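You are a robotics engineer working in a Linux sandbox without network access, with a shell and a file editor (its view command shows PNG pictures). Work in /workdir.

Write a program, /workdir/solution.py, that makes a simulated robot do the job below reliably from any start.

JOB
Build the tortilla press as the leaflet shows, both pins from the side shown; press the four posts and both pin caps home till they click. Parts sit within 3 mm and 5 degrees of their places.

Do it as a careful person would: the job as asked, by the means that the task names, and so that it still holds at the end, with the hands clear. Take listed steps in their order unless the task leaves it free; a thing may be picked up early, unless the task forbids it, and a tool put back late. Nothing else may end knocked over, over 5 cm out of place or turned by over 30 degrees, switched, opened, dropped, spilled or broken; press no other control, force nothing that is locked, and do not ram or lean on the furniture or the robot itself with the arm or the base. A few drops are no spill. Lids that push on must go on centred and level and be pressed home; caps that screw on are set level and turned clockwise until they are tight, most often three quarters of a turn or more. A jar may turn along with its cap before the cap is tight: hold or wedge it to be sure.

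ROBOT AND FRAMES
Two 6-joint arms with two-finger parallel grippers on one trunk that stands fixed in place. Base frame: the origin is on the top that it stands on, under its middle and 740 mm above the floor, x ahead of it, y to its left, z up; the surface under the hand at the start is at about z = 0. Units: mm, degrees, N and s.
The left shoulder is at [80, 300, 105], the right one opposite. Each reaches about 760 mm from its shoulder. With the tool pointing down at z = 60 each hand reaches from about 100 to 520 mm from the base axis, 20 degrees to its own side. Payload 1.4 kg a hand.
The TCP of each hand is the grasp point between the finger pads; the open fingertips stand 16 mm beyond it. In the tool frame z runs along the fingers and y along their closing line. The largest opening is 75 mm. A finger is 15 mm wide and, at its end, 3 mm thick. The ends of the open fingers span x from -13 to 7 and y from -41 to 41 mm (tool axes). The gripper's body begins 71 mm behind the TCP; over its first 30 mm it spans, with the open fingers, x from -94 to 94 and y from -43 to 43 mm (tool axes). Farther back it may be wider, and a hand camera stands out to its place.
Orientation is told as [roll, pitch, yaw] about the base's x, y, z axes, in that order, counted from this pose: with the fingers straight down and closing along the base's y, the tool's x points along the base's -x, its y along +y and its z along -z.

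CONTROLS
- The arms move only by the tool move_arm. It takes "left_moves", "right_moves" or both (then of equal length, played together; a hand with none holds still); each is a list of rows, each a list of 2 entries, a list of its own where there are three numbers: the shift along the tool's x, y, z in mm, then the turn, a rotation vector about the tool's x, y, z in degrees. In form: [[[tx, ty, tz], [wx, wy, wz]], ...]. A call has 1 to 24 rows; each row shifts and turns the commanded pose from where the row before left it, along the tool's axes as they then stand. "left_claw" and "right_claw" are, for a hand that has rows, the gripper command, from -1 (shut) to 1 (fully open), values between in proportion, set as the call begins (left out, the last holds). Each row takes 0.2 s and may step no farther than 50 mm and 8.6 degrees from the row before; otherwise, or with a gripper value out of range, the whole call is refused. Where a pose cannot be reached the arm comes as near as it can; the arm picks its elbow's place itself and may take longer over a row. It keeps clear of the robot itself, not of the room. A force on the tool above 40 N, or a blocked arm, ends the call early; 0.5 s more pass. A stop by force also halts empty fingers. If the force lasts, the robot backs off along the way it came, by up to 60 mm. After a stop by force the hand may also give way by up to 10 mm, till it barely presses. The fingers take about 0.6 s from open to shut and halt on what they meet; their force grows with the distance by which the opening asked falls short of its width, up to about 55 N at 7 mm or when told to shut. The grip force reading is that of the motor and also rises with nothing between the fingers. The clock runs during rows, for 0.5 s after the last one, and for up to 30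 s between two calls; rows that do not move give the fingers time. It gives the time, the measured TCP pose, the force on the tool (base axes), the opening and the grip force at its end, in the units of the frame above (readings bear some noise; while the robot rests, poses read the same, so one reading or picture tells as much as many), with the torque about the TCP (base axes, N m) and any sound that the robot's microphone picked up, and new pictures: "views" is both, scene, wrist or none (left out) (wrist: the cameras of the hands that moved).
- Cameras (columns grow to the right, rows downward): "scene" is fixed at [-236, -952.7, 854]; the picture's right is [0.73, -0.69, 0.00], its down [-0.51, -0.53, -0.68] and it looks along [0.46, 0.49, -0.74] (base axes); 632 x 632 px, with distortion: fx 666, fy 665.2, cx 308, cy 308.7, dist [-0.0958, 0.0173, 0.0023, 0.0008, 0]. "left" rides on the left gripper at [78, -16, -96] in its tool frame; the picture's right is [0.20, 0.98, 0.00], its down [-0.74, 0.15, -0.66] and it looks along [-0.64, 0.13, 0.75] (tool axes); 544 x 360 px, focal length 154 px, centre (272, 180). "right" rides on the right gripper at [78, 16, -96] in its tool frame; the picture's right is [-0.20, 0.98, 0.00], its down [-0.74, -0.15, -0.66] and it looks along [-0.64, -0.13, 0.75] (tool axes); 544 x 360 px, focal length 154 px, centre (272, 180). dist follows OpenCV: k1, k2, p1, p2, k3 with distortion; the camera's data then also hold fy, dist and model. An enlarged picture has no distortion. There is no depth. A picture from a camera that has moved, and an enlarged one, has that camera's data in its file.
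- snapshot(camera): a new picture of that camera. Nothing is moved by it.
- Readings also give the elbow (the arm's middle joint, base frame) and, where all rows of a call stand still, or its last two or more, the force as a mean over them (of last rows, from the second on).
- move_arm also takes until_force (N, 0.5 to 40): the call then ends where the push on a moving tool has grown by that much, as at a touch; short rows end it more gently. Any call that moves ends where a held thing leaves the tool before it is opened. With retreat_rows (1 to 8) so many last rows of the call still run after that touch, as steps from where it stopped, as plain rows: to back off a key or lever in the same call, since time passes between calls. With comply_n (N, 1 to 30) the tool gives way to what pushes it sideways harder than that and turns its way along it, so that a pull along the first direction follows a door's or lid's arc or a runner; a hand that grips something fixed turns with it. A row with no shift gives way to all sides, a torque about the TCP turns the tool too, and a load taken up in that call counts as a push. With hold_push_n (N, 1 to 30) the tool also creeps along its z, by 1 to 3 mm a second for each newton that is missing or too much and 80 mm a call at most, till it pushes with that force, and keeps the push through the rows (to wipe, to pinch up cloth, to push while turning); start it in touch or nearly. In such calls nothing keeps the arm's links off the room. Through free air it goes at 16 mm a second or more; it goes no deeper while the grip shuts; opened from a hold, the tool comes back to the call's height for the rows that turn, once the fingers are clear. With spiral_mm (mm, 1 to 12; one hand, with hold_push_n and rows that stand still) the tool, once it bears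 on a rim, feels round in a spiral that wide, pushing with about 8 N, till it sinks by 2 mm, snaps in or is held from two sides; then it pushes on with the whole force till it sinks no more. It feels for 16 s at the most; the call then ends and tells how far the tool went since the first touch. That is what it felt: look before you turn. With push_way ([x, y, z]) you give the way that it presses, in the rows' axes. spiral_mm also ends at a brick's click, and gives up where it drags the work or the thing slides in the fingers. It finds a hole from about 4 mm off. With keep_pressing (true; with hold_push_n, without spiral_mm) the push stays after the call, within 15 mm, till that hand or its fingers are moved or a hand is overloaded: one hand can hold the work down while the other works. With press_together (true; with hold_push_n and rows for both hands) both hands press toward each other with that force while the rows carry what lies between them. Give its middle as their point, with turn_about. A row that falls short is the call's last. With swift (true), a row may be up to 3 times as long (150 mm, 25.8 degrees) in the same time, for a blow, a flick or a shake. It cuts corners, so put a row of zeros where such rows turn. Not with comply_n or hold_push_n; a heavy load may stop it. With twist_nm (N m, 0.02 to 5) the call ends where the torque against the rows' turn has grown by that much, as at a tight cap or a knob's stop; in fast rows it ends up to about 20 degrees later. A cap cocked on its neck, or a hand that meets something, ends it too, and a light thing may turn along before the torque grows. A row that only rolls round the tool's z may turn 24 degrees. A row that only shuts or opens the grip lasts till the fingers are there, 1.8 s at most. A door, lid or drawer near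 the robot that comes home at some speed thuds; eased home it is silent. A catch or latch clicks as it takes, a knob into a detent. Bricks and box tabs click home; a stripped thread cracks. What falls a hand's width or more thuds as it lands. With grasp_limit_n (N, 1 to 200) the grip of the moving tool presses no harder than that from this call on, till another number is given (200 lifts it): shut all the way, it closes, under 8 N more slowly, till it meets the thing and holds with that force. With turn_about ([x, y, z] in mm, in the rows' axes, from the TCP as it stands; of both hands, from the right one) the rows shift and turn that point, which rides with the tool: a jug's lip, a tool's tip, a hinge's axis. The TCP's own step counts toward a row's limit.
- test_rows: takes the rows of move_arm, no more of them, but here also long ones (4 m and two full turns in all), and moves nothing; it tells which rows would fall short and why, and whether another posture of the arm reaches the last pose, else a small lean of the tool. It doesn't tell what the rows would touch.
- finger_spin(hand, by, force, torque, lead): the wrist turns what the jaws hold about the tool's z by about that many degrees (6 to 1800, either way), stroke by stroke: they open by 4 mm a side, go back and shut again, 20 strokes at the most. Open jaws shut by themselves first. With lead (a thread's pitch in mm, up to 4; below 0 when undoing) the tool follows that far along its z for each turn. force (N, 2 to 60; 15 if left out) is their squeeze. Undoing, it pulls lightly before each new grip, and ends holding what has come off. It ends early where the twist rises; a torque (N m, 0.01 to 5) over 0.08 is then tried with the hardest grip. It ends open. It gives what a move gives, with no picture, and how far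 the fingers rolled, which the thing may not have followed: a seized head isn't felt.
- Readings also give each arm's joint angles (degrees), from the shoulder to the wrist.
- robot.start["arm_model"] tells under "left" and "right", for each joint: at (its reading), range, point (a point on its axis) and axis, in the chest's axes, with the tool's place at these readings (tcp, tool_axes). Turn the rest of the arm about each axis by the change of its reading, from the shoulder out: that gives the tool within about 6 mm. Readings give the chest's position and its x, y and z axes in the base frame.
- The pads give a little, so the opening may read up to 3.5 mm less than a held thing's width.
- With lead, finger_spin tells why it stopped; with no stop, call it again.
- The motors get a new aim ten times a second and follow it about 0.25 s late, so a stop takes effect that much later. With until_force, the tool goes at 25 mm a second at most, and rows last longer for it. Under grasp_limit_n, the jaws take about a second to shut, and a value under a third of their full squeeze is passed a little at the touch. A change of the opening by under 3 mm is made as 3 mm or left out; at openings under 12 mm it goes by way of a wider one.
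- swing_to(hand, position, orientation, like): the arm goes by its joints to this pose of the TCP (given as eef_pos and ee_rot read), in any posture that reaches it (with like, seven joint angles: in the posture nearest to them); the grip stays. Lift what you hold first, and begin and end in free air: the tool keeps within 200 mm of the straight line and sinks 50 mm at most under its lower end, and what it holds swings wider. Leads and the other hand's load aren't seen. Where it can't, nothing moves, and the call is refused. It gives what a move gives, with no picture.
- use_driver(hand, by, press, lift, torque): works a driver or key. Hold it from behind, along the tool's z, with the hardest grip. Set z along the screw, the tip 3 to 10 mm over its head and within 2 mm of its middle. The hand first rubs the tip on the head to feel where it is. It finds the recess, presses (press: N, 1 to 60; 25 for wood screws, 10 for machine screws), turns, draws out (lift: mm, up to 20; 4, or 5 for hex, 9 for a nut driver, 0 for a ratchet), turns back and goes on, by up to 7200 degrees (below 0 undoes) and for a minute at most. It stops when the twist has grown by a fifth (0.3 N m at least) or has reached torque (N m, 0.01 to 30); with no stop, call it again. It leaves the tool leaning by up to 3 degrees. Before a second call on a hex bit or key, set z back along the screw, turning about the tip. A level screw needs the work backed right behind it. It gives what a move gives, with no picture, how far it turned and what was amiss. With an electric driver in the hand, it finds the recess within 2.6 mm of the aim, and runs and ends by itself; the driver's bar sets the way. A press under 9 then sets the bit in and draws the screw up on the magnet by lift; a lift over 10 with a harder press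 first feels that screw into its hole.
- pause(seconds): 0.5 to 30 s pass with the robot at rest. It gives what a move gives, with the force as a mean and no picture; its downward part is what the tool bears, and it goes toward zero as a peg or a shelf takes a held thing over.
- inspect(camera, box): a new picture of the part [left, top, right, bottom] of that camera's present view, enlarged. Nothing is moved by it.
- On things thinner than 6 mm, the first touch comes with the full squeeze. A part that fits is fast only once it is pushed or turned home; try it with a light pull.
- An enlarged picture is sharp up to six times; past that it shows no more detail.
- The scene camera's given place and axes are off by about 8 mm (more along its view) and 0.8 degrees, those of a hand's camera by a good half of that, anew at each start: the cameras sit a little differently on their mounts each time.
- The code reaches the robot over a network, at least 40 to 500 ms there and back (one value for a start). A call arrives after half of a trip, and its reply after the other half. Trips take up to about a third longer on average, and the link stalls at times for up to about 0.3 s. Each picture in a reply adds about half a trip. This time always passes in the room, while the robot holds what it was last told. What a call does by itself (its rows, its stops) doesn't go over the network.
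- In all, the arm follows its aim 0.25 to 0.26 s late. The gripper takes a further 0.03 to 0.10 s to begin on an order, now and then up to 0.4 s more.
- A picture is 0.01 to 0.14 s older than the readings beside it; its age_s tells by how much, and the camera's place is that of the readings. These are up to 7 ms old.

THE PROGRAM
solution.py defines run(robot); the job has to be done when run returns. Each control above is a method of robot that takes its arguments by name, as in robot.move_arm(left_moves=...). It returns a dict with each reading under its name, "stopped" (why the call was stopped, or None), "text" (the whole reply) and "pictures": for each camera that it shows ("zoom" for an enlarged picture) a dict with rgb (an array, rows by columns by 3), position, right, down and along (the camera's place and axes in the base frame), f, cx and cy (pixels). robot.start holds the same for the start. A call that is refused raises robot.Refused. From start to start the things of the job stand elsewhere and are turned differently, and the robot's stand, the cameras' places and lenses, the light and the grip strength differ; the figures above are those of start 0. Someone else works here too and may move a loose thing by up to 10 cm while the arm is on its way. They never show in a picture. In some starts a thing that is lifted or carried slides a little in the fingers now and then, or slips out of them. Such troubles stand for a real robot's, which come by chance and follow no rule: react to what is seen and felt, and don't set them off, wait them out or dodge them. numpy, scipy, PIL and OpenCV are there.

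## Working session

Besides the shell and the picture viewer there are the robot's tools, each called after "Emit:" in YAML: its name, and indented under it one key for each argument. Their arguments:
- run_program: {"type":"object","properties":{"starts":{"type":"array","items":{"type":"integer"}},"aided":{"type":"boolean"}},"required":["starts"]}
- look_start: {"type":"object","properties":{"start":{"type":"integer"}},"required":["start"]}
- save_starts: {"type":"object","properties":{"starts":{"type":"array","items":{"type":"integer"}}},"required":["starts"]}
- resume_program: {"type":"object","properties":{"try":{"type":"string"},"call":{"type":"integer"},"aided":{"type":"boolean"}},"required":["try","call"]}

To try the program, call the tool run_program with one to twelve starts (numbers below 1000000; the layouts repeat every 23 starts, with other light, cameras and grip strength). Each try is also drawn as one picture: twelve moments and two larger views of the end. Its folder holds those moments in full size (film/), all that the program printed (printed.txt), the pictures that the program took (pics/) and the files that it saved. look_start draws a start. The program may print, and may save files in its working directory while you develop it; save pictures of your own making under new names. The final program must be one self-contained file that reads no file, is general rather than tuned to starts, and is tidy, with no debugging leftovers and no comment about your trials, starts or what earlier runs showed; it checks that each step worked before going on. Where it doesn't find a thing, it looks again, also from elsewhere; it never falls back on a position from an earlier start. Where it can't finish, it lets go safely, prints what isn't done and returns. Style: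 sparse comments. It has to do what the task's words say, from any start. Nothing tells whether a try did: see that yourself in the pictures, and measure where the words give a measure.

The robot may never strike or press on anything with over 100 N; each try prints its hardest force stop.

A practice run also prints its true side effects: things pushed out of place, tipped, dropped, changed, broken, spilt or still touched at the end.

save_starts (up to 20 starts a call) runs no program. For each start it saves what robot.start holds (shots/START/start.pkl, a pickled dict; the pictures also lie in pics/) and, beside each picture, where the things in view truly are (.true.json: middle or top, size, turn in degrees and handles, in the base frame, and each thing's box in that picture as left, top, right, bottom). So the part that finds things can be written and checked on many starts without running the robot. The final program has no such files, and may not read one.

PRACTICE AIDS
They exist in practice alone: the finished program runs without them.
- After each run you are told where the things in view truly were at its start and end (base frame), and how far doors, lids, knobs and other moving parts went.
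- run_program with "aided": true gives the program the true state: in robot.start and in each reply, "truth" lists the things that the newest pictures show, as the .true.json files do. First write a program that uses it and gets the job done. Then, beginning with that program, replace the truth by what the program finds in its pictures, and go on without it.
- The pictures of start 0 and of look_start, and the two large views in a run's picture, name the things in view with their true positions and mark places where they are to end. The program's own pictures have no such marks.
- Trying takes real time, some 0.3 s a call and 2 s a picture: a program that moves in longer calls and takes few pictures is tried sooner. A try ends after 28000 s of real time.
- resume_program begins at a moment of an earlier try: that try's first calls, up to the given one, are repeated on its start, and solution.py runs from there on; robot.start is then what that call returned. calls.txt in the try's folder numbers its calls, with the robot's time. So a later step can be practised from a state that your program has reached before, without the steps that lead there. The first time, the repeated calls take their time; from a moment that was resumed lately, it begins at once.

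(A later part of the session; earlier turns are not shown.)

```bash
cd /workdir; cat src/f_cell.py
```

```text
class Lost(Trouble):
    def __init__(self, thing):
        super().__init__(f"the {thing.name} is not seen where it was expected")
        self.thing = thing


class Part(Thing):
    """A thing that rests on the table or on its parent, with the doubt about its pose (room axes)."""
    STILL = np.array([1.5, 1.5, 0.2, 0.15, 0.15, 0.6])
    PUT = np.array([2.5, 2.5, 0.3, 0.5, 0.5, 3.0])

    def __init__(self, name, shape, T=None, parent=None):
        super().__init__(name, shape, T)
        self.parent, self.doubt, self.floor, self.built = parent, self.PUT, None, False

    def middle(self):
        C = self.shape.corners()
        return apply(self.T, (C.min(0) + C.max(0)) / 2)

    def corners(self):
        return apply(self.T, self.shape.corners())

    def level(self):
        if self.floor is not None:
            up = self.T[:3, np.abs(self.T[2, :3]).argmax()]
            up, c = up * np.sign(up[2]), self.middle()
            self.T = pose(rot(unit(np.cross(up, Z)) * np.degrees(np.arccos(min(up[2], 1)))), c) @ shift(*-c) @ self.T
            self.T = shift(0, 0, self.floor - self.corners()[:, 2].min()) @ self.T


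class Cell:
    """The robot, what it knows of the table, and how it looks and gets about."""
    IN_HAND = np.array([2.0, 0.4, 2.0, 1.2, 3.0, 1.0])
    PAD = shift(-0.5, 0, 9)

    def __init__(self, robot):
        self.robot, self.things, self.clicks = robot, [], 0
        self.pictures = dict(robot.start["pictures"])
        self.arms = [Arm(self, side) for side in ("left", "right")]
        self.scene = Thing("scene camera", T=camera_pose(self.picture("scene")))
        stand = Shape().solid(beam(0 * Z, 85 * Z, 54)).solid(beam((0, 0, 60), (-180, 0, 720), 27))
        for arm in self.arms:
            foot = arm.chain.foot * (1, 1, 0)
            stand.solid(foot + corners_of((-35, -104, 30), (34, 104, 58)))
        self.stand = Thing("stand", stand, np.eye(4))

    def picture(self, camera):
        if camera not in self.pictures:
            self.pictures[camera] = self.robot.snapshot(camera=camera)["pictures"][camera]
        return self.pictures[camera]

    def named(self, name):
        return [t for t in self.things if t.name == name]

    def other(self, arm):
        return self.arms[self.arms[0] is arm]

    def move(self, **call):
        reply = self.robot.move_arm(**call)
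        for arm in self.arms:
            arm.take_readings(reply)
        return self.listen(reply)

    def push(self, pushes, force):
        """Each hand holds its pose and pushes at its point along its direction."""
        ends = {arm: (arm.aim, arm.pushing(T, point, force * way)) for arm, (T, point, way) in pushes.items()}
        shares = eased(max(apart(*pair)[0] for pair in ends.values()) / 6)
        reply = self.move(**{arm.side + "_moves": arm.rows_to([between(*pair, s) for s in shares]) for arm, pair in ends.items()})
        for arm in pushes:
            arm.keep_track(reply, True)
        return reply

    def listen(self, reply):
        self.clicks += any("heard" in line and ("snap" in line or "click" in line) for line in reply["text"].lower().splitlines())
        return reply

    def carry(self, thing, T, but=()):
        """Gives a thing a new pose and takes along what lies on it."""
        change, thing.T = T @ inv(thing.T), T
        for t in self.things:
            if t.parent is thing and t not in but:
                self.carry(t, change @ t.T, but)

    def screens(self, eye):
        for arm in self.arms:
            arm.dress()
        out = [(self.stand, 3)] + [(t, 0.7) for t in self.things]
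        out += [(arm.hand, 0.9 if arm is eye else 3) for arm in self.arms]
        return out + [(arm.limbs, 3) for arm in self.arms if arm is not eye]

    def view(self, eye, picture):
        """eye is an arm, or None for the scene camera."""
        return View(picture, eye.hand if eye else self.scene, eye.mount if eye else np.eye(4), self.screens(eye))

    def enlarge(self, eye, box):
        reply = self.robot.inspect(camera=eye.side if eye else "scene", box=[int(v) for v in box])
        return self.listen(reply)["pictures"]["zoom"]

    def frame(self, eye, points, margin):
        """The box round some points in a camera's plain picture, that picture's size, and its pixels per mm."""
        p = self.picture(eye.side if eye else "scene")
        size = np.array(p["rgb"].shape[1::-1])
        C = apply(inv(eye.hand.T @ eye.mount if eye else self.scene.T), points)
        depth = np.maximum(C[:, 2:], 30)
        xy = C[:, :2] / depth
        xy = xy * (1 + p.get("dist", [0])[0] * np.minimum((xy ** 2).sum(1, keepdims=True), 1))
        lo, hi = (np.clip(p["f"] * v + (p["cx"], p["cy"]), 0, size) for v in ((xy - margin / depth).min(0), (xy + margin / depth).max(0)))
        return lo, hi, size, p["f"] / np.median(depth)

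    def zoom(self, eye, points, margin=10):
        lo, hi, size, _ = self.frame(eye, points, margin)
        half = size / 2 * max(1 / 6, *((hi - lo) / size))
        middle = np.clip((lo + hi) / 2, half, size - half)
        return self.view(eye, self.enlarge(eye, [*(middle - half), *(middle + half)]))

    def mosaic(self, eye, points, detail):
        """One picture of some points, put together from enlarged ones, with about so many pixels per mm."""
        lo, hi, size, plain = self.frame(eye, points, 0)
        counts = np.ceil((hi - lo + 1) / size * np.clip(0.9 * detail / plain, 1, 6)).astype(int)
        half = size / 2 * np.clip(1.06 * ((hi - lo) / counts / size).max(), 1 / 6, 1)
        middles = [np.clip(lo + (hi - lo) * (np.array(at) + 0.5) / counts, half, size - half) for at in np.ndindex(*counts)]
        tiles = [self.enlarge(eye, [*(middle - half), *(middle + half)]) for middle in middles]
        f = np.median([t["f"] for t in tiles])
        spans = np.array([(np.array([(0, 0), size]) - (t["cx"], t["cy"])) * f / t["f"] for t in tiles])
        origin = spans[:, 0].min(0)
        rgb = np.zeros((*np.int32(spans[:, 1].max(0) - origin)[::-1], 3), np.uint8)
        for t, span in zip(tiles, spans):
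            scale = f / t["f"]
            warp = np.column_stack([scale * np.eye(2), span[0] - origin + (scale - 1) / 2])
            cv2.warpAffine(np.ascontiguousarray(t["rgb"]), warp, rgb.shape[1::-1], rgb, cv2.INTER_LINEAR, cv2.BORDER_TRANSPARENT)
        return self.view(eye, dict(rgb=rgb, f=f, cx=-origin[0], cy=-origin[1]))

    def witness(self, eye, thing, focus, margin):
        """A further view with its camera fitted to the thing, or None if it shows too little of that."""
        view = self.zoom(eye, focus, margin)
        camera = view.carrier = Thing(T=view.carrier.T)
        spreads = [(shift(*thing.middle()), np.hypot(thing.doubt, (4, 4, 3, 0.4, 0.4, 0.7)))] + ([(eye.hand.T, eye.spread())] if eye else [])
        camera.T = thing.T @ inv(search(view, thing, spreads)) @ camera.T
        share, count = fit([(view, thing)], [camera], [Tie(None, camera, *spreads[0])])[0]
        return view if share > 0.65 and count > 40 else None

    def observe(self, arm, resting, focus, margin=10, witness=None):
        """Refines the pose of a hand, of what it holds and of resting things, which lie on the first of them."""
        views = [self.zoom(arm, focus, margin + 2 * np.linalg.norm(arm.spread()[:3]))] + [witness] * bool(witness)
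        for thing in resting:
            thing.level()
        everything = self.things + [view.carrier for view in views]
        before, results = [t.T for t in everything], []
        for times in (1, 2.5, 5):
            score, worst = self.match(arm, views, resting, times)
            results.append((score - 0.02 * times, worst, times, [(t.T, t.covariance) for t in everything]))
            for t, T in zip(everything, before):
                t.T = T
            if score > 0.76:
                break
        score, worst, times, state = max(results, key=lambda r: r[0])
        if score < 0.5:
            raise Lost(worst)
        for t, (T, covariance) in zip(everything, state):
            t.T, t.covariance = T, covariance
        arm.learn()
        for thing in resting:
            thing.doubt = np.minimum(thing.doubt, Part.STILL if thing.floor is not None else 1.5)

    def match(self, arm, views, resting, times):
        root, held, cameras = resting[0], [arm.held] * bool(arm.held), [view.carrier for view in views]
        spreads = {t: (shift(*t.middle()), t.doubt * (times, times, 1, 1, 1, times)) for t in resting}
        ties = [Tie(None, root, *spreads[root]), Tie(None, arm.hand, arm.hand.T, arm.spread())]
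        ties += [Tie(root, camera, spreads[root][0], (3, 3, 3, 0.5, 0.5, 0.5)) for camera in cameras[1:]]
        loose = [Tie(root, t, *spreads[t]) for t in resting[1:]]
        if held:
            loose.append(Tie(arm.hand, Thing(T=arm.hand.T @ arm.first_grip), arm.hand.T @ self.PAD, self.IN_HAND * times))
            loose[-1].b = arm.held
        T = search(views[0], root, [spreads[root], (arm.hand.T, arm.spread() * (0.8 + 0.4 * times))])
        arm.set_hand(root.T @ inv(T) @ arm.hand.T)
        was = root.T
        fit([(view, root) for view in views], [root] + cameras, ties)
        root.T, now = was, root.T
        self.carry(root, now)
        arm.set_hand(arm.hand.T)
        for thing in resting[1:]:
            view = max(views, key=lambda v: len(v.samples(thing)[0]))
            self.carry(thing, search(view, thing, [(shift(*thing.middle()), spreads[thing][1])], 600))
        if held:
            arm.held.T = search(views[0], arm.held, [(arm.hand.T @ self.PAD, self.IN_HAND * times)], 900)
        sights = [(view, thing) for view in views for thing in resting + held]
        was = [t.T for t in resting]
        quality = fit(sights, resting + held + cameras, ties + loose, 4.0)
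        for thing, T in zip(resting, was):
            thing.T, now = T, thing.T
            self.carry(thing, now, resting)
        shares = {}
        for (view, thing), (share, count) in zip(sights, quality):
            shares[thing] = max(shares.get(thing, 0), share * min(1, count / 15))
        worst = min(shares, key=shares.get)
        return shares[worst], worst

    def gaps(self, centres, radii, ignore=()):
        """How far each ball is from the table and the things on it."""
        out = centres[:, 2] - radii
        for thing in self.things + [self.stand]:
            if thing not in ignore:
                P = apply(inv(thing.T), centres)
                for solid in thing.shape.solids:
                    if (((P - solid.centre) ** 2).sum(1) < (solid.radius + radii + 30) ** 2).any():
                        out = np.minimum(out, solid.distance(P) - radii)
        return out

    def room(self, arm, T, gap, ignore=(), q=None):
        """The clearance of each ball of the arm as a multiple of what it should have."""
        q = arm.rough_joints(T) if q is None else q
        centres, radii = arm.balls(T, gap, q)
        needed = np.minimum(1.3 + 0.07 * np.linalg.norm(centres - apply(T, self.PAD[:3, 3]), axis=1), 16)
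        needed[:24] = 2.0
        gaps, (shoulder, elbow) = self.gaps(centres, radii, ignore), arm.bones(q)[:2]
        P, axis = centres[:-Arm.LIMB_BALLS] - shoulder, unit(elbow - shoulder)
        own = np.linalg.norm(P - np.outer(np.maximum(P @ axis, 0), axis), axis=1) - radii[:len(P)] - 40
        gaps[:len(P)] = np.minimum(gaps[:len(P)], own)
        return gaps / needed

    @staticmethod
    def spacing(a, b):
        return (np.linalg.norm(a[0][:, None] - b[0], axis=2) - a[1][:, None] - b[1]).min()

    def freedom(self, arm, q, gap):
        T, other = arm.true_pose(q, arm.errors), self.other(arm)
        free = self.room(arm, T, gap, [arm.held], q)
        free[:24] /= 5
        free = [free.min()]
        mine, theirs = arm.balls(T, gap, q), other.balls(other.hand.T, other.gap, other.q)
        if arm.held:
            P = np.vstack([arm.held.shape.edges[::14, :3], arm.held.shape.corners()])
            load = apply(T @ arm.grip, P), np.zeros(len(P))
            free.append(self.gaps(*load, [arm.held]).min() / 12)
            mine = np.vstack([mine[0], load[0]]), np.concatenate([mine[1], load[1]])
        return min(*free, self.spacing(mine, theirs) / 20)

    def raised(self, arm, q, up, back):
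        T = arm.chain.tool(q)
        out = (T[:3, 3] - arm.chain.foot) * (1, 1, 0)
        inward = unit(out) * min(back, max(np.linalg.norm(out) - 230, 0))
        return np.clip(arm.chain.joints(shift(*(up * Z - inward)) @ T), Chain.LOW + (1, 1, 12, 1, 1, 1), Chain.HIGH - 1)

    def route(self, arm, goal, gap):
        """A way by the joints that keeps clear of everything known, or None."""
        ends = [self.freedom(arm, q, gap) for q in (arm.q, goal)]
        best = (0.55, None)
        for up, back in ((0, 0), (30, 0), (65, 15), (60, 110), (110, 60), (120, 200), (190, 130), (200, 300)):
            path = [arm.q] + [self.raised(arm, q, up, back) for q in (arm.q, goal) if up] + [goal]
            Q = np.vstack([np.linspace(a, b, 2 + int(np.abs((b - a) * (1, 1, 1, 0.5, 0.5, 0.4)).max() / 2.5))[1:] for a, b in zip(path, path[1:])])
            least = 9
            for q in Q[:-1]:
                wanted = min(1.5, *(max(0.8 * e, 0.05) + np.abs(q - p).max() / 25 for e, p in zip(ends, (arm.q, goal))))
                least = min(least, (self.freedom(arm, q, gap) - min(0, *ends)) / wanted)
                if least < best[0]:
                    break
            if least >= 1:
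                return path
            best = max(best, (least, path), key=lambda b: b[0])
        return best[1]

    def travel(self, arm, goal, gap=None):
        """Goes to a pose or to joint angles, first sending the other arm away if it is in the way."""
        goal = arm.joints_for(goal) if goal.ndim == 2 else goal
        if arm.chain.slack(goal) < -3:
            raise Trouble(f"the {arm.side} hand cannot reach its aim")
        widest = max(arm.gap, gap or 0)
        path = self.route(arm, goal, widest)
        if path is None:
            raise Trouble(f"the {arm.side} hand finds no free way")
        if arm.follow(path, gap)["stopped"]:
            raise Trouble(f"the {arm.side} hand was stopped on its way")

    def park(self, arm):
        q = np.array([55.0 * arm.sign, -18, 105, 70, 0, 0])
        if np.abs(q - arm.q).max() > 5:
            self.travel(arm, q)

    def overlook(self, target, distance, way=-Z, arms=None):
        """Brings one of the hands' cameras to look at a point, as nearly as it can in a given direction."""
        sight = pose(rot(-Y * 14))
        ways = [unit(way + lean * side) for lean in (0.02, 0.3, 0.6, 1.0) for side in spokes(way, 8)]
        poses = np.array([pose(np.column_stack([x, np.cross(z, x), z]), target - far * distance * z) @ inv(sight)
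                          for far in (1, 0.8) for z in ways for x in spokes(z, 12)])
        choices = []
        for arm in arms or self.arms:
            q = arm.rough_joints(poses @ shift(*-arm.mount[:3, 3]))
            slack = arm.chain.slack(q)
            cost = 6 * (1 - poses[:, :3, :3] @ sight[:3, 2] @ way) + np.abs(q - arm.q).max(1) / 400 + np.maximum(15 - slack, 0) / 30
            cost += 1 - np.linalg.norm(poses[:, :3, 3] - target, axis=1) / distance
            choices += [(c, arm, joints) for c, joints in zip(cost[slack > 3], q[slack > 3])]
        for _, arm, q in sorted(choices, key=lambda c: c[0])[:150]:
            if arm.chain.tool(q)[2, 3] > 125 and self.freedom(arm, q, arm.gap) > 2 and self.route(arm, q, arm.gap):
                self.travel(arm, q)
                return arm
        return None

    def find_fingers(self, arm):
        """Finds where the hand's camera truly sits from the outline of the fingers."""
        camera, sights = Thing(T=np.eye(4)), []
        for gap, half in ((75, 84), (24, 57)):
            if abs(arm.gap - gap) > 3:
                arm.set_gap(gap)
            p = self.picture(arm.side)
            box = [p["cx"] - half, p["cy"] - half / 1.5, p["cx"] + half, p["cy"] + half / 1.5]
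            fingers = gripper_shape(arm.gap)
            fingers.solids = []
            sights.append((View(self.enlarge(arm, box), camera, arm.mount), Thing("fingers", fingers, np.eye(4))))
        spread = (arm.mount, np.array([4.5, 4.5, 8, 0.4, 0.4, 0.4]))
        tie, results = Tie(None, camera, *spread), []
        for view, fingers in sights:
            camera.T = np.eye(4)
            camera.T = inv(search(view, fingers, [spread], 3000))
            results.append((min(share for share, _ in fit(sights, [camera], [tie], 8.0)), camera.T))
        share, T = max(results, key=lambda r: r[0])
        if share > 0.7:
            arm.mount = T @ arm.mount
        return share > 0.7
```

```bash
cd /workdir; cat src/g_find.py
```

```text
POSTS = {"short post": (24, 60, HINGE_X), "tall post": (32, 84, FULCRUM_X)}
SMALL = (*POSTS, "pin", "cap")
PARTS = ("base", "lid", "lever", *SMALL)
HALF_TURN = pose(rot(180 * Z))
UPRIGHT = (np.eye(3),)
ON_ANY_FACE = (rot(90 * X), rot(90 * Y), np.eye(3), rot(180 * X))

# A spot is a dark place that tells a part's ends apart: its point, two lighter points beside it, and its normal.
Kind = namedtuple("Kind", "shape count colour fill enough rests flip spots", defaults=(0.75, 0.78, UPRIGHT, None, ()))


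def holes(x, y, z):
    return [np.array([(x, side * y, z), (x + 7.2, side * y, z), (x - 7.2, side * y, z), side * Y]) for side in (-1, 1)]


def post_kind(name, colour):
    width, height, _ = POSTS[name]
    return Kind(post_shape(width, height), 2, colour, rests=ON_ANY_FACE, flip=about(height / 2 * Z, 180 * Y), spots=holes(0, 8, height - 15))


KINDS = {
    "base": Kind(base_shape(), 1, "wood", flip=HALF_TURN),
    "lid": Kind(lid_shape(), 1, "wood", flip=HALF_TURN),
    "board": Kind(board_shape(), 1, "wood", flip=HALF_TURN,
                  spots=[np.array([(x, y, z), (x, y + 21, 8), (x, y - 21, 8), Z]) for x, y, z in CAP_PLACES]),
    "rack": Kind(rack_shape(), 1, "wood"),
    "crate": Kind(crate_shape(), 1, "wood"),
    "leaflet": Kind(leaflet_shape(), 1, "paper", 0.5, 0.62),
    "lever": Kind(lever_shape(), 1, "red", enough=0.74, flip=about(14.5 * X, 180 * Z),
                  spots=[np.array([(130, 0, 27), (85, 0, 24), (70, 0, 24), Z])] + holes(FULCRUM_X, 15, 12)),
    "tall post": post_kind("tall post", "red"),
    "jar": Kind(jar_shape(), 2, "red", 0.3, 0.5),
    "short post": post_kind("short post", "brown"),
    "pin": Kind(pin_shape(), 2, "brass", 0.5, 0.66, (rot(-4 * X),)),
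    "cap": Kind(cap_shape(), 2, "black", rests=(np.eye(3), rot(90 * X), rot(-90 * X)), flip=HALF_TURN, spots=holes(0, 9, 0)[:1]),
}
Sighting = namedtuple("Sighting", "score seen oriented thing")


def table_grid(step):
    x, y = np.meshgrid(np.arange(-60, 760, step), np.arange(-860, 860, step))
    return np.column_stack([x.ravel(), y.ravel(), np.zeros(x.size)])


def core_of(name):
    """Points that show a thing's own colour from every side."""
    if name == "jar":
        return 18 * Z + 18 * spokes(Z, 10)
    if name == "leaflet":
        return np.array([(-99 + 155 * s, y, 265 * s) for s in (0.05, 0.33, 0.62, 0.9) for y in (-190, -95, 0, 95, 190)])
    solid = KINDS[name].shape.solids[0]
    return np.vstack([solid.centre, solid.centre + 0.62 * (solid.corners[::len(solid.corners) // 8] - solid.centre)])


def floors(things, P):
    """The height of the top that a small part would lie on at each point."""
    out = np.zeros(len(P))
    for thing in things:
        if KINDS[thing.name].colour == "wood":
            solid = thing.shape.solids[0]
            top = apply(thing.T, solid.corners)[:, 2].max()
            within = solid.distance(apply(inv(thing.T), P * (1, 1, 0) + (top - 4) * Z)) < 0
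            out[within] = np.maximum(out[within], round(top, 1))
    return out


class Finder:
    """Finds things in one view by their colour and their edges."""

    def __init__(self, cell, view):
        self.cell, self.view, self.depth_doubt = cell, view, 4.0
        self.tones = np.log(cv2.GaussianBlur(view.rgb.astype(np.float32), (0, 0), 1.0) + 12)
        r, g, b = np.moveaxis(self.tones, 2, 0)
        hues = np.dstack([r - g, g - b, g])
        uv = view.project(table_grid(10))
        table = self.at(hues, uv[view.inside(uv) & ~self.at(self.cover(0), uv)])
        table = table[(np.abs(table[:, :2] - 0.04) < 0.14).all(1) & (table[:, 2] > 4)]
        red, yellow, light = np.moveaxis(hues - (np.median(table, 0) if len(table) > 30 else (0.04, 0.05, 5)), 2, 0)
        grey = (np.abs(red) < 0.15) & (np.abs(yellow) < 0.12)
        self.colours = {
            "wood": (yellow > 0.11) & (yellow < 0.7) & (red < 0.75 * yellow + 0.1),
            "red": (red > 0.25) & (red > 0.9 * yellow),
            "brown": (red > 0.11) & (red < 0.55) & (red > yellow) & (light < 0),
            "brass": (yellow > 0.42) & (red < 0.65 * yellow),
            "black": grey & (light < -0.5),
            "grey": grey,
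            "paper": (red < 0.2) & (yellow < 0.25) & (light > -0.45),
        }

    def at(self, image, uv):
        uv = np.clip(np.rint(uv), 0, self.view.size - 1).astype(int)
        return image[uv[..., 1], uv[..., 0]]

    def cover(self, level):
        """The pixels that are taken by the robot and by known things that rise above a level."""
        view, mask = self.view, np.zeros(self.view.size[::-1], np.uint8)
        for thing, _ in view.screens:
            for solid in thing.shape.solids:
                P = apply(thing.T, solid.corners)
                C = apply(inv(view.T), P)
                if P[:, 2].max() > level + 3 and (C[:, 2] > 15).sum() > 2:
                    hull = cv2.convexHull(np.int32(view.pixels(C[C[:, 2] > 15]).clip(-9000, 9000)))
                    cv2.fillConvexPoly(mask, hull, 1)
        return mask > 0

    def guesses(self, name, shape, keep=7):
        """The likeliest poses from a search over all places, turns and ways to rest."""
        kind, view, core = KINDS[name], self.view, core_of(name)
        size = np.ptp(shape.corners(), axis=0).max()
        step, found = np.clip(size / 24, 2.5, 10), []
        yaws = {"jar": [0], "leaflet": range(-27, 28, 3)}.get(name, np.arange(0, 360, np.clip(900 / size, 4, 15)))
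        grid = table_grid(step)
        grid = grid[view.inside(view.project(grid), -view.f * size / 600) & (apply(inv(view.T), grid)[:, 2] > 60)]
        grid[:, 2] = floors(self.cell.things, grid) if name in SMALL else 0
        for level in np.unique(grid[:, 2]):
            # 1: the right colour, 0: hidden, -1: another colour
            cover, own = self.cover(level), self.colours[kind.colour]
            cover[[0, -1]] = cover[:, [0, -1]] = True
            fitting = np.where(cover, 0, np.where(own, 1, -1)).astype(np.int8)
            ground = cover | ~own & (self.colours["grey"] | self.colours["wood"] & (level > 0))
            for R in kind.rests:
                rest = pose(R, -(R @ core.mean(0)) * (1, 1, 0) - (shape.corners() @ R[2]).min() * Z)
                halo = spokes(Z, 12) * (np.ptp(apply(rest, shape.corners()), axis=0) * 0.7 + 14)
                P = grid[grid[:, 2] == level]
                if size < 100:
                    P = P[self.at(fitting, view.project(P + apply(rest, core.mean(0)))) > 0]
                for yaw in yaws:
                    T = flat(0, 0, yaw) @ rest
                    votes = self.at(fitting, view.project(P[:, None] + apply(T, core)))
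                    places = P[((votes > 0).mean(1) > 0.29) & ((votes < 0).mean(1) <= 1 - kind.fill)]
                    if size < 100:
                        places = places[self.at(ground, view.project(places[:, None] + apply(flat(0, 0, yaw), halo))).mean(1) > 0.6]
                    found += self.rate(shape, T, places, step)
        out = []
        for _, T in sorted(found, key=lambda f: -f[0]):
            if len(out) < keep and all(np.linalg.norm(apply(T - U, core.mean(0))) > size / 3 or abs(T[:3, k] @ U[:3, k]) < 0.9
                                       for U in out for k in [np.ptp(shape.corners(), axis=0).argmax()]):
                out.append(T)
        return out

    def rate(self, shape, T, places, step):
        view, out = self.view, []
        tiles = np.floor(places[:, :2] / (0.3 * view.T[2, 3] + 60)) @ (1, 100)
        for tile in np.unique(tiles):
            poses = np.tile(T, ((tiles == tile).sum(), 1, 1))
            poses[:, :3, 3] += places[tiles == tile]
            middle = poses[len(poses) // 2]
            edges = shape.outline(apply(inv(middle), view.T[:3, 3]))
            scale = view.f / np.linalg.norm(middle[:3, 3] - view.T[:3, 3])
            score = view.agreement([a[::1 + len(a) // 70] for a in edges], poses, max(2.0, 0.6 * step * scale))
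            out += [(score[k], poses[k]) for k in np.argsort(-score)[:4]]
        return out

    def judge(self, thing):
        """How well the picture bears a thing out, what share of it can be seen, and how dark its spots are."""
        view, kind = self.view, KINDS[thing.name]
        samples = view.samples(thing, 3.0)
        whole = len(view.samples(thing, 3.0, True)[0])
        if len(samples[0]) < 12:
            return 0.0, 0.0, 0.0
        share = edge_rows(view, thing, samples, 0.9)[2] @ samples[2] / samples[2].sum()
        core = apply(thing.T, core_of(thing.name))
        fill = self.at(self.colours[kind.colour], view.project(core))[view.shows(core, thing)]
        darks = []
        for spot in kind.spots:
            P, normal = apply(thing.T, spot[:3]), thing.T[:3, :3] @ spot[3]
            if view.shows(P, thing).all() and normal @ unit(view.T[:3, 3] - P[0]) > 0.3:
                tones = self.at(self.tones[..., 0], view.project(P))
                darks.append(np.clip((tones[1:].min() - tones[0] - 0.2) / 0.2, -1, 1))
        dark = np.mean(darks or [0])
        return share * min(1, 0.3 + fill.sum() / max(len(fill), 1) / kind.fill) + 0.1 * dark, len(samples[0]) / whole, dark

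    def refine(self, thing, slack):
        size, ray = np.ptp(thing.corners(), axis=0).max(), unit(thing.middle() - self.view.T[:3, 3])
        root = np.diag([slack, slack, 0.3, 0.06 * self.depth_doubt + 0.3, 0.06 * self.depth_doubt + 0.3, min(8, 120 * slack / size)])
        root[:3, 2] += self.depth_doubt * ray
        spread = (shift(*thing.middle()), root)
        tie = Tie(None, thing, *spread)
        thing.T = search(self.view, thing, [spread], 480)
        fit([(self.view, thing)], [thing], [tie], 3 + size / 100)
        return self.judge(thing)

    def sight(self, name, shape, T):
        """Refines a guess and the same one turned end for end."""
        kind, thing = KINDS[name], Part(name, shape, T)
        first = (*self.refine(thing, np.clip(np.ptp(shape.corners(), axis=0).max() / 30, 2, 7)), thing)
        if kind.flip is None or first[0] < 0.4:
            return Sighting(*first[:2], True, thing)
        twin = Part(name, shape, thing.T @ kind.flip)
        worse, (score, seen, dark, thing) = sorted([first, (*self.refine(twin, 1.5), twin)], key=lambda r: r[0])
        told = not kind.spots or dark > -0.1 and dark - worse[2] > 0.7 and (dark > 0 or name == "cap")
        return Sighting(score, seen, told and score - worse[0] > 0.06, thing)

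    def sightings(self, name, shape):
        places, boards = {"pin": PIN_PLACES, "cap": CAP_PLACES}.get(name, ()), self.cell.named("board")
        out = [self.sight(name, shape, T) for T in self.guesses(name, shape)] if boards or not places else []
        for board in boards:
            for place in places:
                thing = Part(name, shape, board.T @ shift(*place), board)
                score, seen, _ = self.refine(thing, 0.8)
                out.append(Sighting(score + 0.27, seen, True, thing))
        return sorted(out, key=lambda s: -s.score)


class Survey:
    """Looks for missing things, first with the scene camera, then with the hands' cameras where it has not seen."""
    STEP = 20

    def __init__(self, cell):
        self.cell, self.grid = cell, table_grid(self.STEP)
        self.missing = [Part(name, kind.shape) for name, kind in KINDS.items() for _ in range(kind.count)]
        self.unseen, self.hints, self.spent, self.aligned = None, [], {}, False

    def forget(self, thing):
        if thing in self.cell.things:
            self.cell.things.remove(thing)
            self.missing.append(thing)
            for other in [t for t in self.cell.things if t.parent is thing and not t.built]:
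                self.forget(other)

    def clashes(self, thing):
        """Whether it would take up room that something else has."""
        solid = thing.shape.solids[0]
        inner = apply(thing.T, np.vstack([solid.centre, solid.centre + 0.6 * (solid.corners - solid.centre)]))
        inner[:, 2] += max(0, -thing.corners()[:, 2].min())
        return self.cell.gaps(inner, np.zeros(len(inner))).min() < -1.5

    def take(self, finder, part, found):
        cell, view = self.cell, finder.view
        self.missing.remove(part)
        if part.T is None:
            part.T = found.T
        cell.carry(part, found.T)
        level = floors(cell.things, part.middle()[None])[0] if part.name in SMALL else 0
        below = [t for t in cell.things if level and floors([t], part.middle()[None])[0] == level]
        part.parent, part.floor = found.parent or next(iter(below), None), None if found.parent else level
        part.doubt = np.array([5, 5, 0.3, 0.5, 0.5, 2.5]) * (0.3 if found.parent else 1)
        part.level()
        cell.things.append(part)
        view.screens.append((part, 0.7))
        if view.carrier is cell.scene and not self.aligned and KINDS[part.name].colour == "wood":
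            self.align(view)
            finder.depth_doubt = max(4.0, finder.depth_doubt / 2)

    def align(self, view):
        """Corrects the scene camera's height and tilt, so that what it has found lies flat on the table."""
        things, scene = self.cell.things, self.cell.scene
        ties = [Tie(None, t, shift(*t.middle()), (30, 30, 0.1, 0.03, 0.03, 5)) for t in things]
        ties.append(Tie(None, Thing(T=camera_pose(self.cell.picture("scene"))), scene.T, (7, 7, 12, 0.7, 0.7, 0.7)))
        ties[-1].b = scene
        for width in (14.0, 3.0):
            fit([(view, t) for t in things], things + [scene], ties, width)

    def examine(self, view, names=KINDS):
        finder, cell = Finder(self.cell, view), self.cell
        if view.carrier is cell.scene and not self.aligned:
            finder.depth_doubt = 20.0
        for name in names:
            wanted = [t for t in self.missing if t.name == name]
            for s in finder.sightings(name, wanted[0].shape) if wanted else ():
                if wanted and s.seen > 0.15 and s.score > KINDS[name].enough - 0.15 and not self.clashes(s.thing):
                    log('  sight', name, '%.2f %.2f %d' % s[:3], s.thing.middle().round())
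                    if s.score > KINDS[name].enough and s.seen > 0.5 and s.oriented:
                        self.take(finder, wanted.pop(), s.thing)
                    else:
                        self.hints.append((s.score * min(1, 0.5 + s.seen), s.thing))
        self.aligned = self.aligned or bool(cell.things)
        P = self.grid + np.outer(floors(cell.things, self.grid) + 10, Z)
        sharp = view.f / np.linalg.norm(P - view.T[:3, 3], axis=1) > 0.7
        self.unseen[sharp & view.shows(P)] *= 0.1

    def look_from(self, arm, target):
        cell = self.cell
        plain = cell.view(arm, cell.picture(arm.side))
        anchors = [t for t in cell.things if KINDS[t.name].colour == "wood" and not t.built]
        shown = [len(plain.samples(t)[0]) for t in anchors]
        if max(shown, default=0) > 25:
            anchor = anchors[int(np.argmax(shown))]
            try:
                cell.observe(arm, [anchor], anchor.corners())
            except Lost:
                self.forget(anchor)
        self.examine(cell.mosaic(arm, target + 185 * spokes(Z, 12), 1.4))
        if not cell.named("leaflet"):
            self.examine(cell.view(arm, cell.robot.snapshot(camera=arm.side)["pictures"][arm.side]), ["leaflet"])

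    def next_target(self, needed):
        """Where to look next, from how far and in which direction; None if there is no need to."""
        cell, names = self.cell, [t.name for t in self.missing]
        urgent = [t for t in self.missing if t.name in needed]
        self.hints = sorted([(w, t) for w, t in self.hints if t.name in names and not self.clashes(t)], key=lambda h: h[0])
        if self.hints and self.hints[-1][0] > 0.6 and self.hints[-1][1].name != "leaflet":
            thing = self.hints[-1][1]
            self.hints = [(w, t) for w, t in self.hints if np.linalg.norm(t.middle() - thing.middle()) > 60]
            if self.spent.get(tuple(thing.middle() // 70), 0) < 2:
                self.spent[tuple(thing.middle() // 70)] = visits = self.spent.get(tuple(thing.middle() // 70), 0) + 1
                side = thing.T[:3, 1] * (1, 1, 0) * (-1) ** visits
                return thing.middle(), 230 if thing.name == "cap" else 330, unit(side * (thing.name in SMALL) - Z)
            return self.next_target(needed)
        places = [t.middle() for t in urgent if t.T is not None] or [t.middle() for t in cell.things if t.name in PARTS] or [(300, 0, 0)]
        near = np.linalg.norm(self.grid[:, None] - places, axis=2).min(1)
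        reach = np.min([np.linalg.norm(self.grid - arm.chain.foot, axis=1) for arm in cell.arms], 0)
        interest = self.unseen * (np.exp(-(near / 170) ** 2) + 0.15 * bool(urgent)) * (reach < 620) * (self.grid[:, 0] > 0)
        interest = cv2.GaussianBlur(interest.reshape(len(np.unique(self.grid[:, 1])), -1), (0, 0), 70 / self.STEP).ravel()
        if not urgent and (interest.max() < 0.25 or not self.missing):
            return None
        return self.grid[interest.argmax()], 340, -Z

    def run(self, needed, views=14):
        cell = self.cell
        self.unseen, self.hints, self.spent = np.ones(len(self.grid)), [], {}
        self.examine(cell.mosaic(None, table_grid(60), 1.5))
        for _ in range(views):
            choice = self.next_target(needed)
            if choice is None:
                break
            target = choice[0]
            arm = cell.overlook(*choice)
            log('survey', [t.name for t in self.missing], target.round(), arm and arm.side)
            if arm:
                self.look_from(arm, target)
            self.unseen[np.linalg.norm(self.grid - target, axis=1) < 90] *= 0.3
        for thing in self.missing:
            if thing.name in needed:
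                raise Trouble(f"a {thing.name} cannot be found")
```

```bash
cd /workdir; cat src/h_plan.py
```

```text
Grasp = namedtuple("Grasp", "T width opening cost")
Transfer = namedtuple("Transfer", "arm grasp source target")


def grasp(point, closing, approach, width, cost=0.0, spare=13):
    """The tool's pose on a part, with the pads' middle at the point."""
    y, z = unit(closing), unit(approach)
    return Grasp(pose(np.column_stack([np.cross(y, z), y, z]), point) @ inv(Cell.PAD), width, min(width + spare, 75), cost)


def post_grasps(width, height):
    out = []
    for flip in (-1, 1):
        for closing, face, across, depth in ((X, Y, width, 8), (Y, X, 16, width / 2)):
            for angle in np.arange(-180, 180, 7.5):
                back = np.cos(np.radians(angle)) * Z + np.sin(np.radians(angle)) * face
                aside = face * np.clip(2 * back @ face, -1, 1) * max(11.3 - depth, 0)
                out.append(grasp(aside + (height - 11) * Z, flip * closing, -back, across, 0.3 * (across == 16)))
                if 35 < abs(angle) < 145:
                    out.append(grasp(aside + height / 2 * Z, flip * closing, -back, across))
                if abs(abs(angle) - 90) < 20 or abs(angle) > 130:
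                    out += [grasp(aside + z * Z, flip * closing, -back, across, 1.5, 7) for z in (9, height - 8)]
        if height < 66:
            out += [grasp(3.3 * side * Y + height / 2 * Z, flip * Z, -side * Y + lean * X, height, 1.0, 11)
                    for side in (-1, 1) for lean in (-0.3, 0, 0.3)]
    return out


def bar_grasps(middle, z, offsets):
    return [grasp((middle + dx, 0, z), flip * Y, rot(Y * tilt) @ -Z, 30, (dx / 25) ** 2, 16)
            for flip in (-1, 1) for tilt in range(-45, 46, 5) for dx in offsets]


def fitting(shape, grasps):
    """The grasps in which the open gripper keeps off the part itself."""
    def clear(g):
        balls = gripper_balls(int(g.opening), 0)
        return min((s.distance(apply(g.T, balls[:, :3])) - balls[:, 3]).min() for s in shape.solids) > 4

    return [g for g in grasps if clear(g)]


def round_grasps(y, by_the_ends):
    out = [grasp((0, y, 2.2), flip * X, rot(X * tilt) @ -Z, 18, spare=11) for flip in (-1, 1) for tilt in range(-55, 56, 5)]
    return out + [grasp(4.2 * Z, flip * Y, -Z, 18, spare=11) for flip in (-1, 1) if by_the_ends]


def head_pushes():
    """Poses of the shut fingers in which their tips bear on the back of a pin's head."""
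    tip, knee = (np.array([(x, side * y, z) for x in xs for side in (-1, 1)]) for xs, y, z in (((6, -6.5), 3, 16), ((6.5, -31), 7.2, -11.5)))
    out = []
    for yaw in range(0, 360, 15):
        for lean in range(10, 56, 8):
            R = rot(X * lean) @ rot(Z * yaw) @ DOWN
            ahead = (tip @ R[1]).max()
            if (knee @ R[1]).max() < ahead + 2:
                centre = R @ (0, 0, 16)
                out.append(Grasp(pose(R, (-centre[0], -8 - ahead, -2.5 - centre[2])), 0, 0, 0.0))
    return out


def spun(T, angles):
    """Poses of a round part that differ only by a turn about its axis."""
    y = T[:3, 1]
    x = unit(np.cross(y, Z)) if abs(y[2]) < 0.9 else T[:3, 0]
    return [pose(np.column_stack([x, y, np.cross(x, y)]), T[:3, 3]) @ pose(rot(Y * a)) for a in angles]


class Station:
    """Equivalent poses of a part, the way in and the push beyond (room offsets), and a price on tool poses."""

    def __init__(self, poses, ways=((0, 0, 40),), push=(0, 0, 0), cost=0.0, price=None, on=None):
        self.poses, self.ways, self.push, self.cost, self.price, self.on = np.array(poses), ways, push, cost, price, on


def tilt_of(tools):
    return np.degrees(np.arccos(np.clip(-tools[..., 2, 2], -1, 1)))


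class Planner:
    """Finds the cheapest series of up to three pick-and-place transfers; clearances are checked as needed."""
    EXTREMES = np.array([(78, 0, -96, 18), (-92, 30, -45, 0), (-92, -30, -45, 0), (-44, 0, -180, 40)], float)
    TRANSFER = 7.0

    def __init__(self, cell, part, grasps, stations):
        self.cell, self.part, self.grasps, self.stations = cell, part, grasps, stations
        self.frames = np.array([g.T for g in grasps])
        self.costs = [np.hstack([self.posture_costs(arm, s) for arm in cell.arms]) for s in stations]
        self.checked = set()

    def posture_costs(self, arm, station):
        tools = station.poses[:, None] @ self.frames
        cost = (tilt_of(tools) / 45) ** 2 + station.cost
        for way in [station.push, *station.ways]:
            q = arm.rough_joints(shift(*way) @ tools)
            slack = arm.chain.slack(q)
            extra = (np.maximum(13 - slack, 0) / 6) ** 2 + (np.maximum(75 - q[..., 2], 0) / 30) ** 2
            cost = cost + np.where(slack < 2, np.inf, extra) / (1 + len(station.ways))
        low = (tools[..., 2, :3] @ self.EXTREMES[:, :3].T + tools[..., 2, 3:] - self.EXTREMES[:, 3]).min(-1)
        return np.where((low < 6) | (tilt_of(tools) > 68), np.inf, cost + (station.price(arm, tools) if station.price else 0))

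    def check(self, s, k):
        """Adds the cost of tight clearance to a choice; true if that had been done already."""
        v = self.costs[s][:, k].argmin()
        if (s, v, k) in self.checked:
            return True
        self.checked.add((s, v, k))
        station, arm, g = self.stations[s], self.cell.arms[k // len(self.grasps)], self.grasps[k % len(self.grasps)]
        tool = station.poses[v] @ g.T
        states = [(w, g.opening) for w in (0 * Z, *station.ways, np.array(station.ways[0]) / 2)] + [(0 * Z, g.width)]
        room = np.min([self.cell.room(arm, shift(*w) @ tool, gap, [self.part]) for w, gap in states], 0)
        tips, rest = room[:24].min(), room[24:].min()
        self.costs[s][v, k] += np.inf if min(tips, rest) < 0.5 else 6 * max(1.0 - tips, 0) ** 2 + 4 * max(1.5 - rest, 0) ** 2
        return False

    def solve(self):
        """Station 0 is where the part is and the last one where it has to go."""
        own = np.tile([g.cost + self.TRANSFER for g in self.grasps], 2)
        C = np.array([c.min(0) for c in self.costs])
        for _ in range(6000):
            at, layers = np.where(np.arange(len(C)) == 0, 0, np.inf), []
            for _ in range(3):
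                taking = at[:-1, None] + C[:-1]
                putting = taking.min(0) + own + C
                at = putting.min(1)
                layers.append((at[-1], taking, putting))
            depth = int(np.argmin([layer[0] for layer in layers]))
            self.total = layers[depth][0]
            if not np.isfinite(self.total):
                break
            steps, target = [], len(C) - 1
            for _, taking, putting in layers[depth::-1]:
                k = putting[target].argmin()
                steps.insert(0, (taking[:, k].argmin(), k, target))
                target = steps[0][0]
            touched = [(s, k) for a, k, b in steps for s in (a, b)]
            if all([self.check(s, k) for s, k in touched]):
                n = len(self.grasps)
                return [Transfer(self.cell.arms[k // n], self.grasps[k % n], self.chosen(a, k), self.chosen(b, k)) for a, k, b in steps]
            for s, k in touched:
                C[s, k] = self.costs[s][:, k].min()
        raise Trouble(f"no hand can bring the {self.part.name} to its place")

    def chosen(self, s, k):
        return self.stations[s], self.stations[s].poses[self.costs[s][:, k].argmin()]
```

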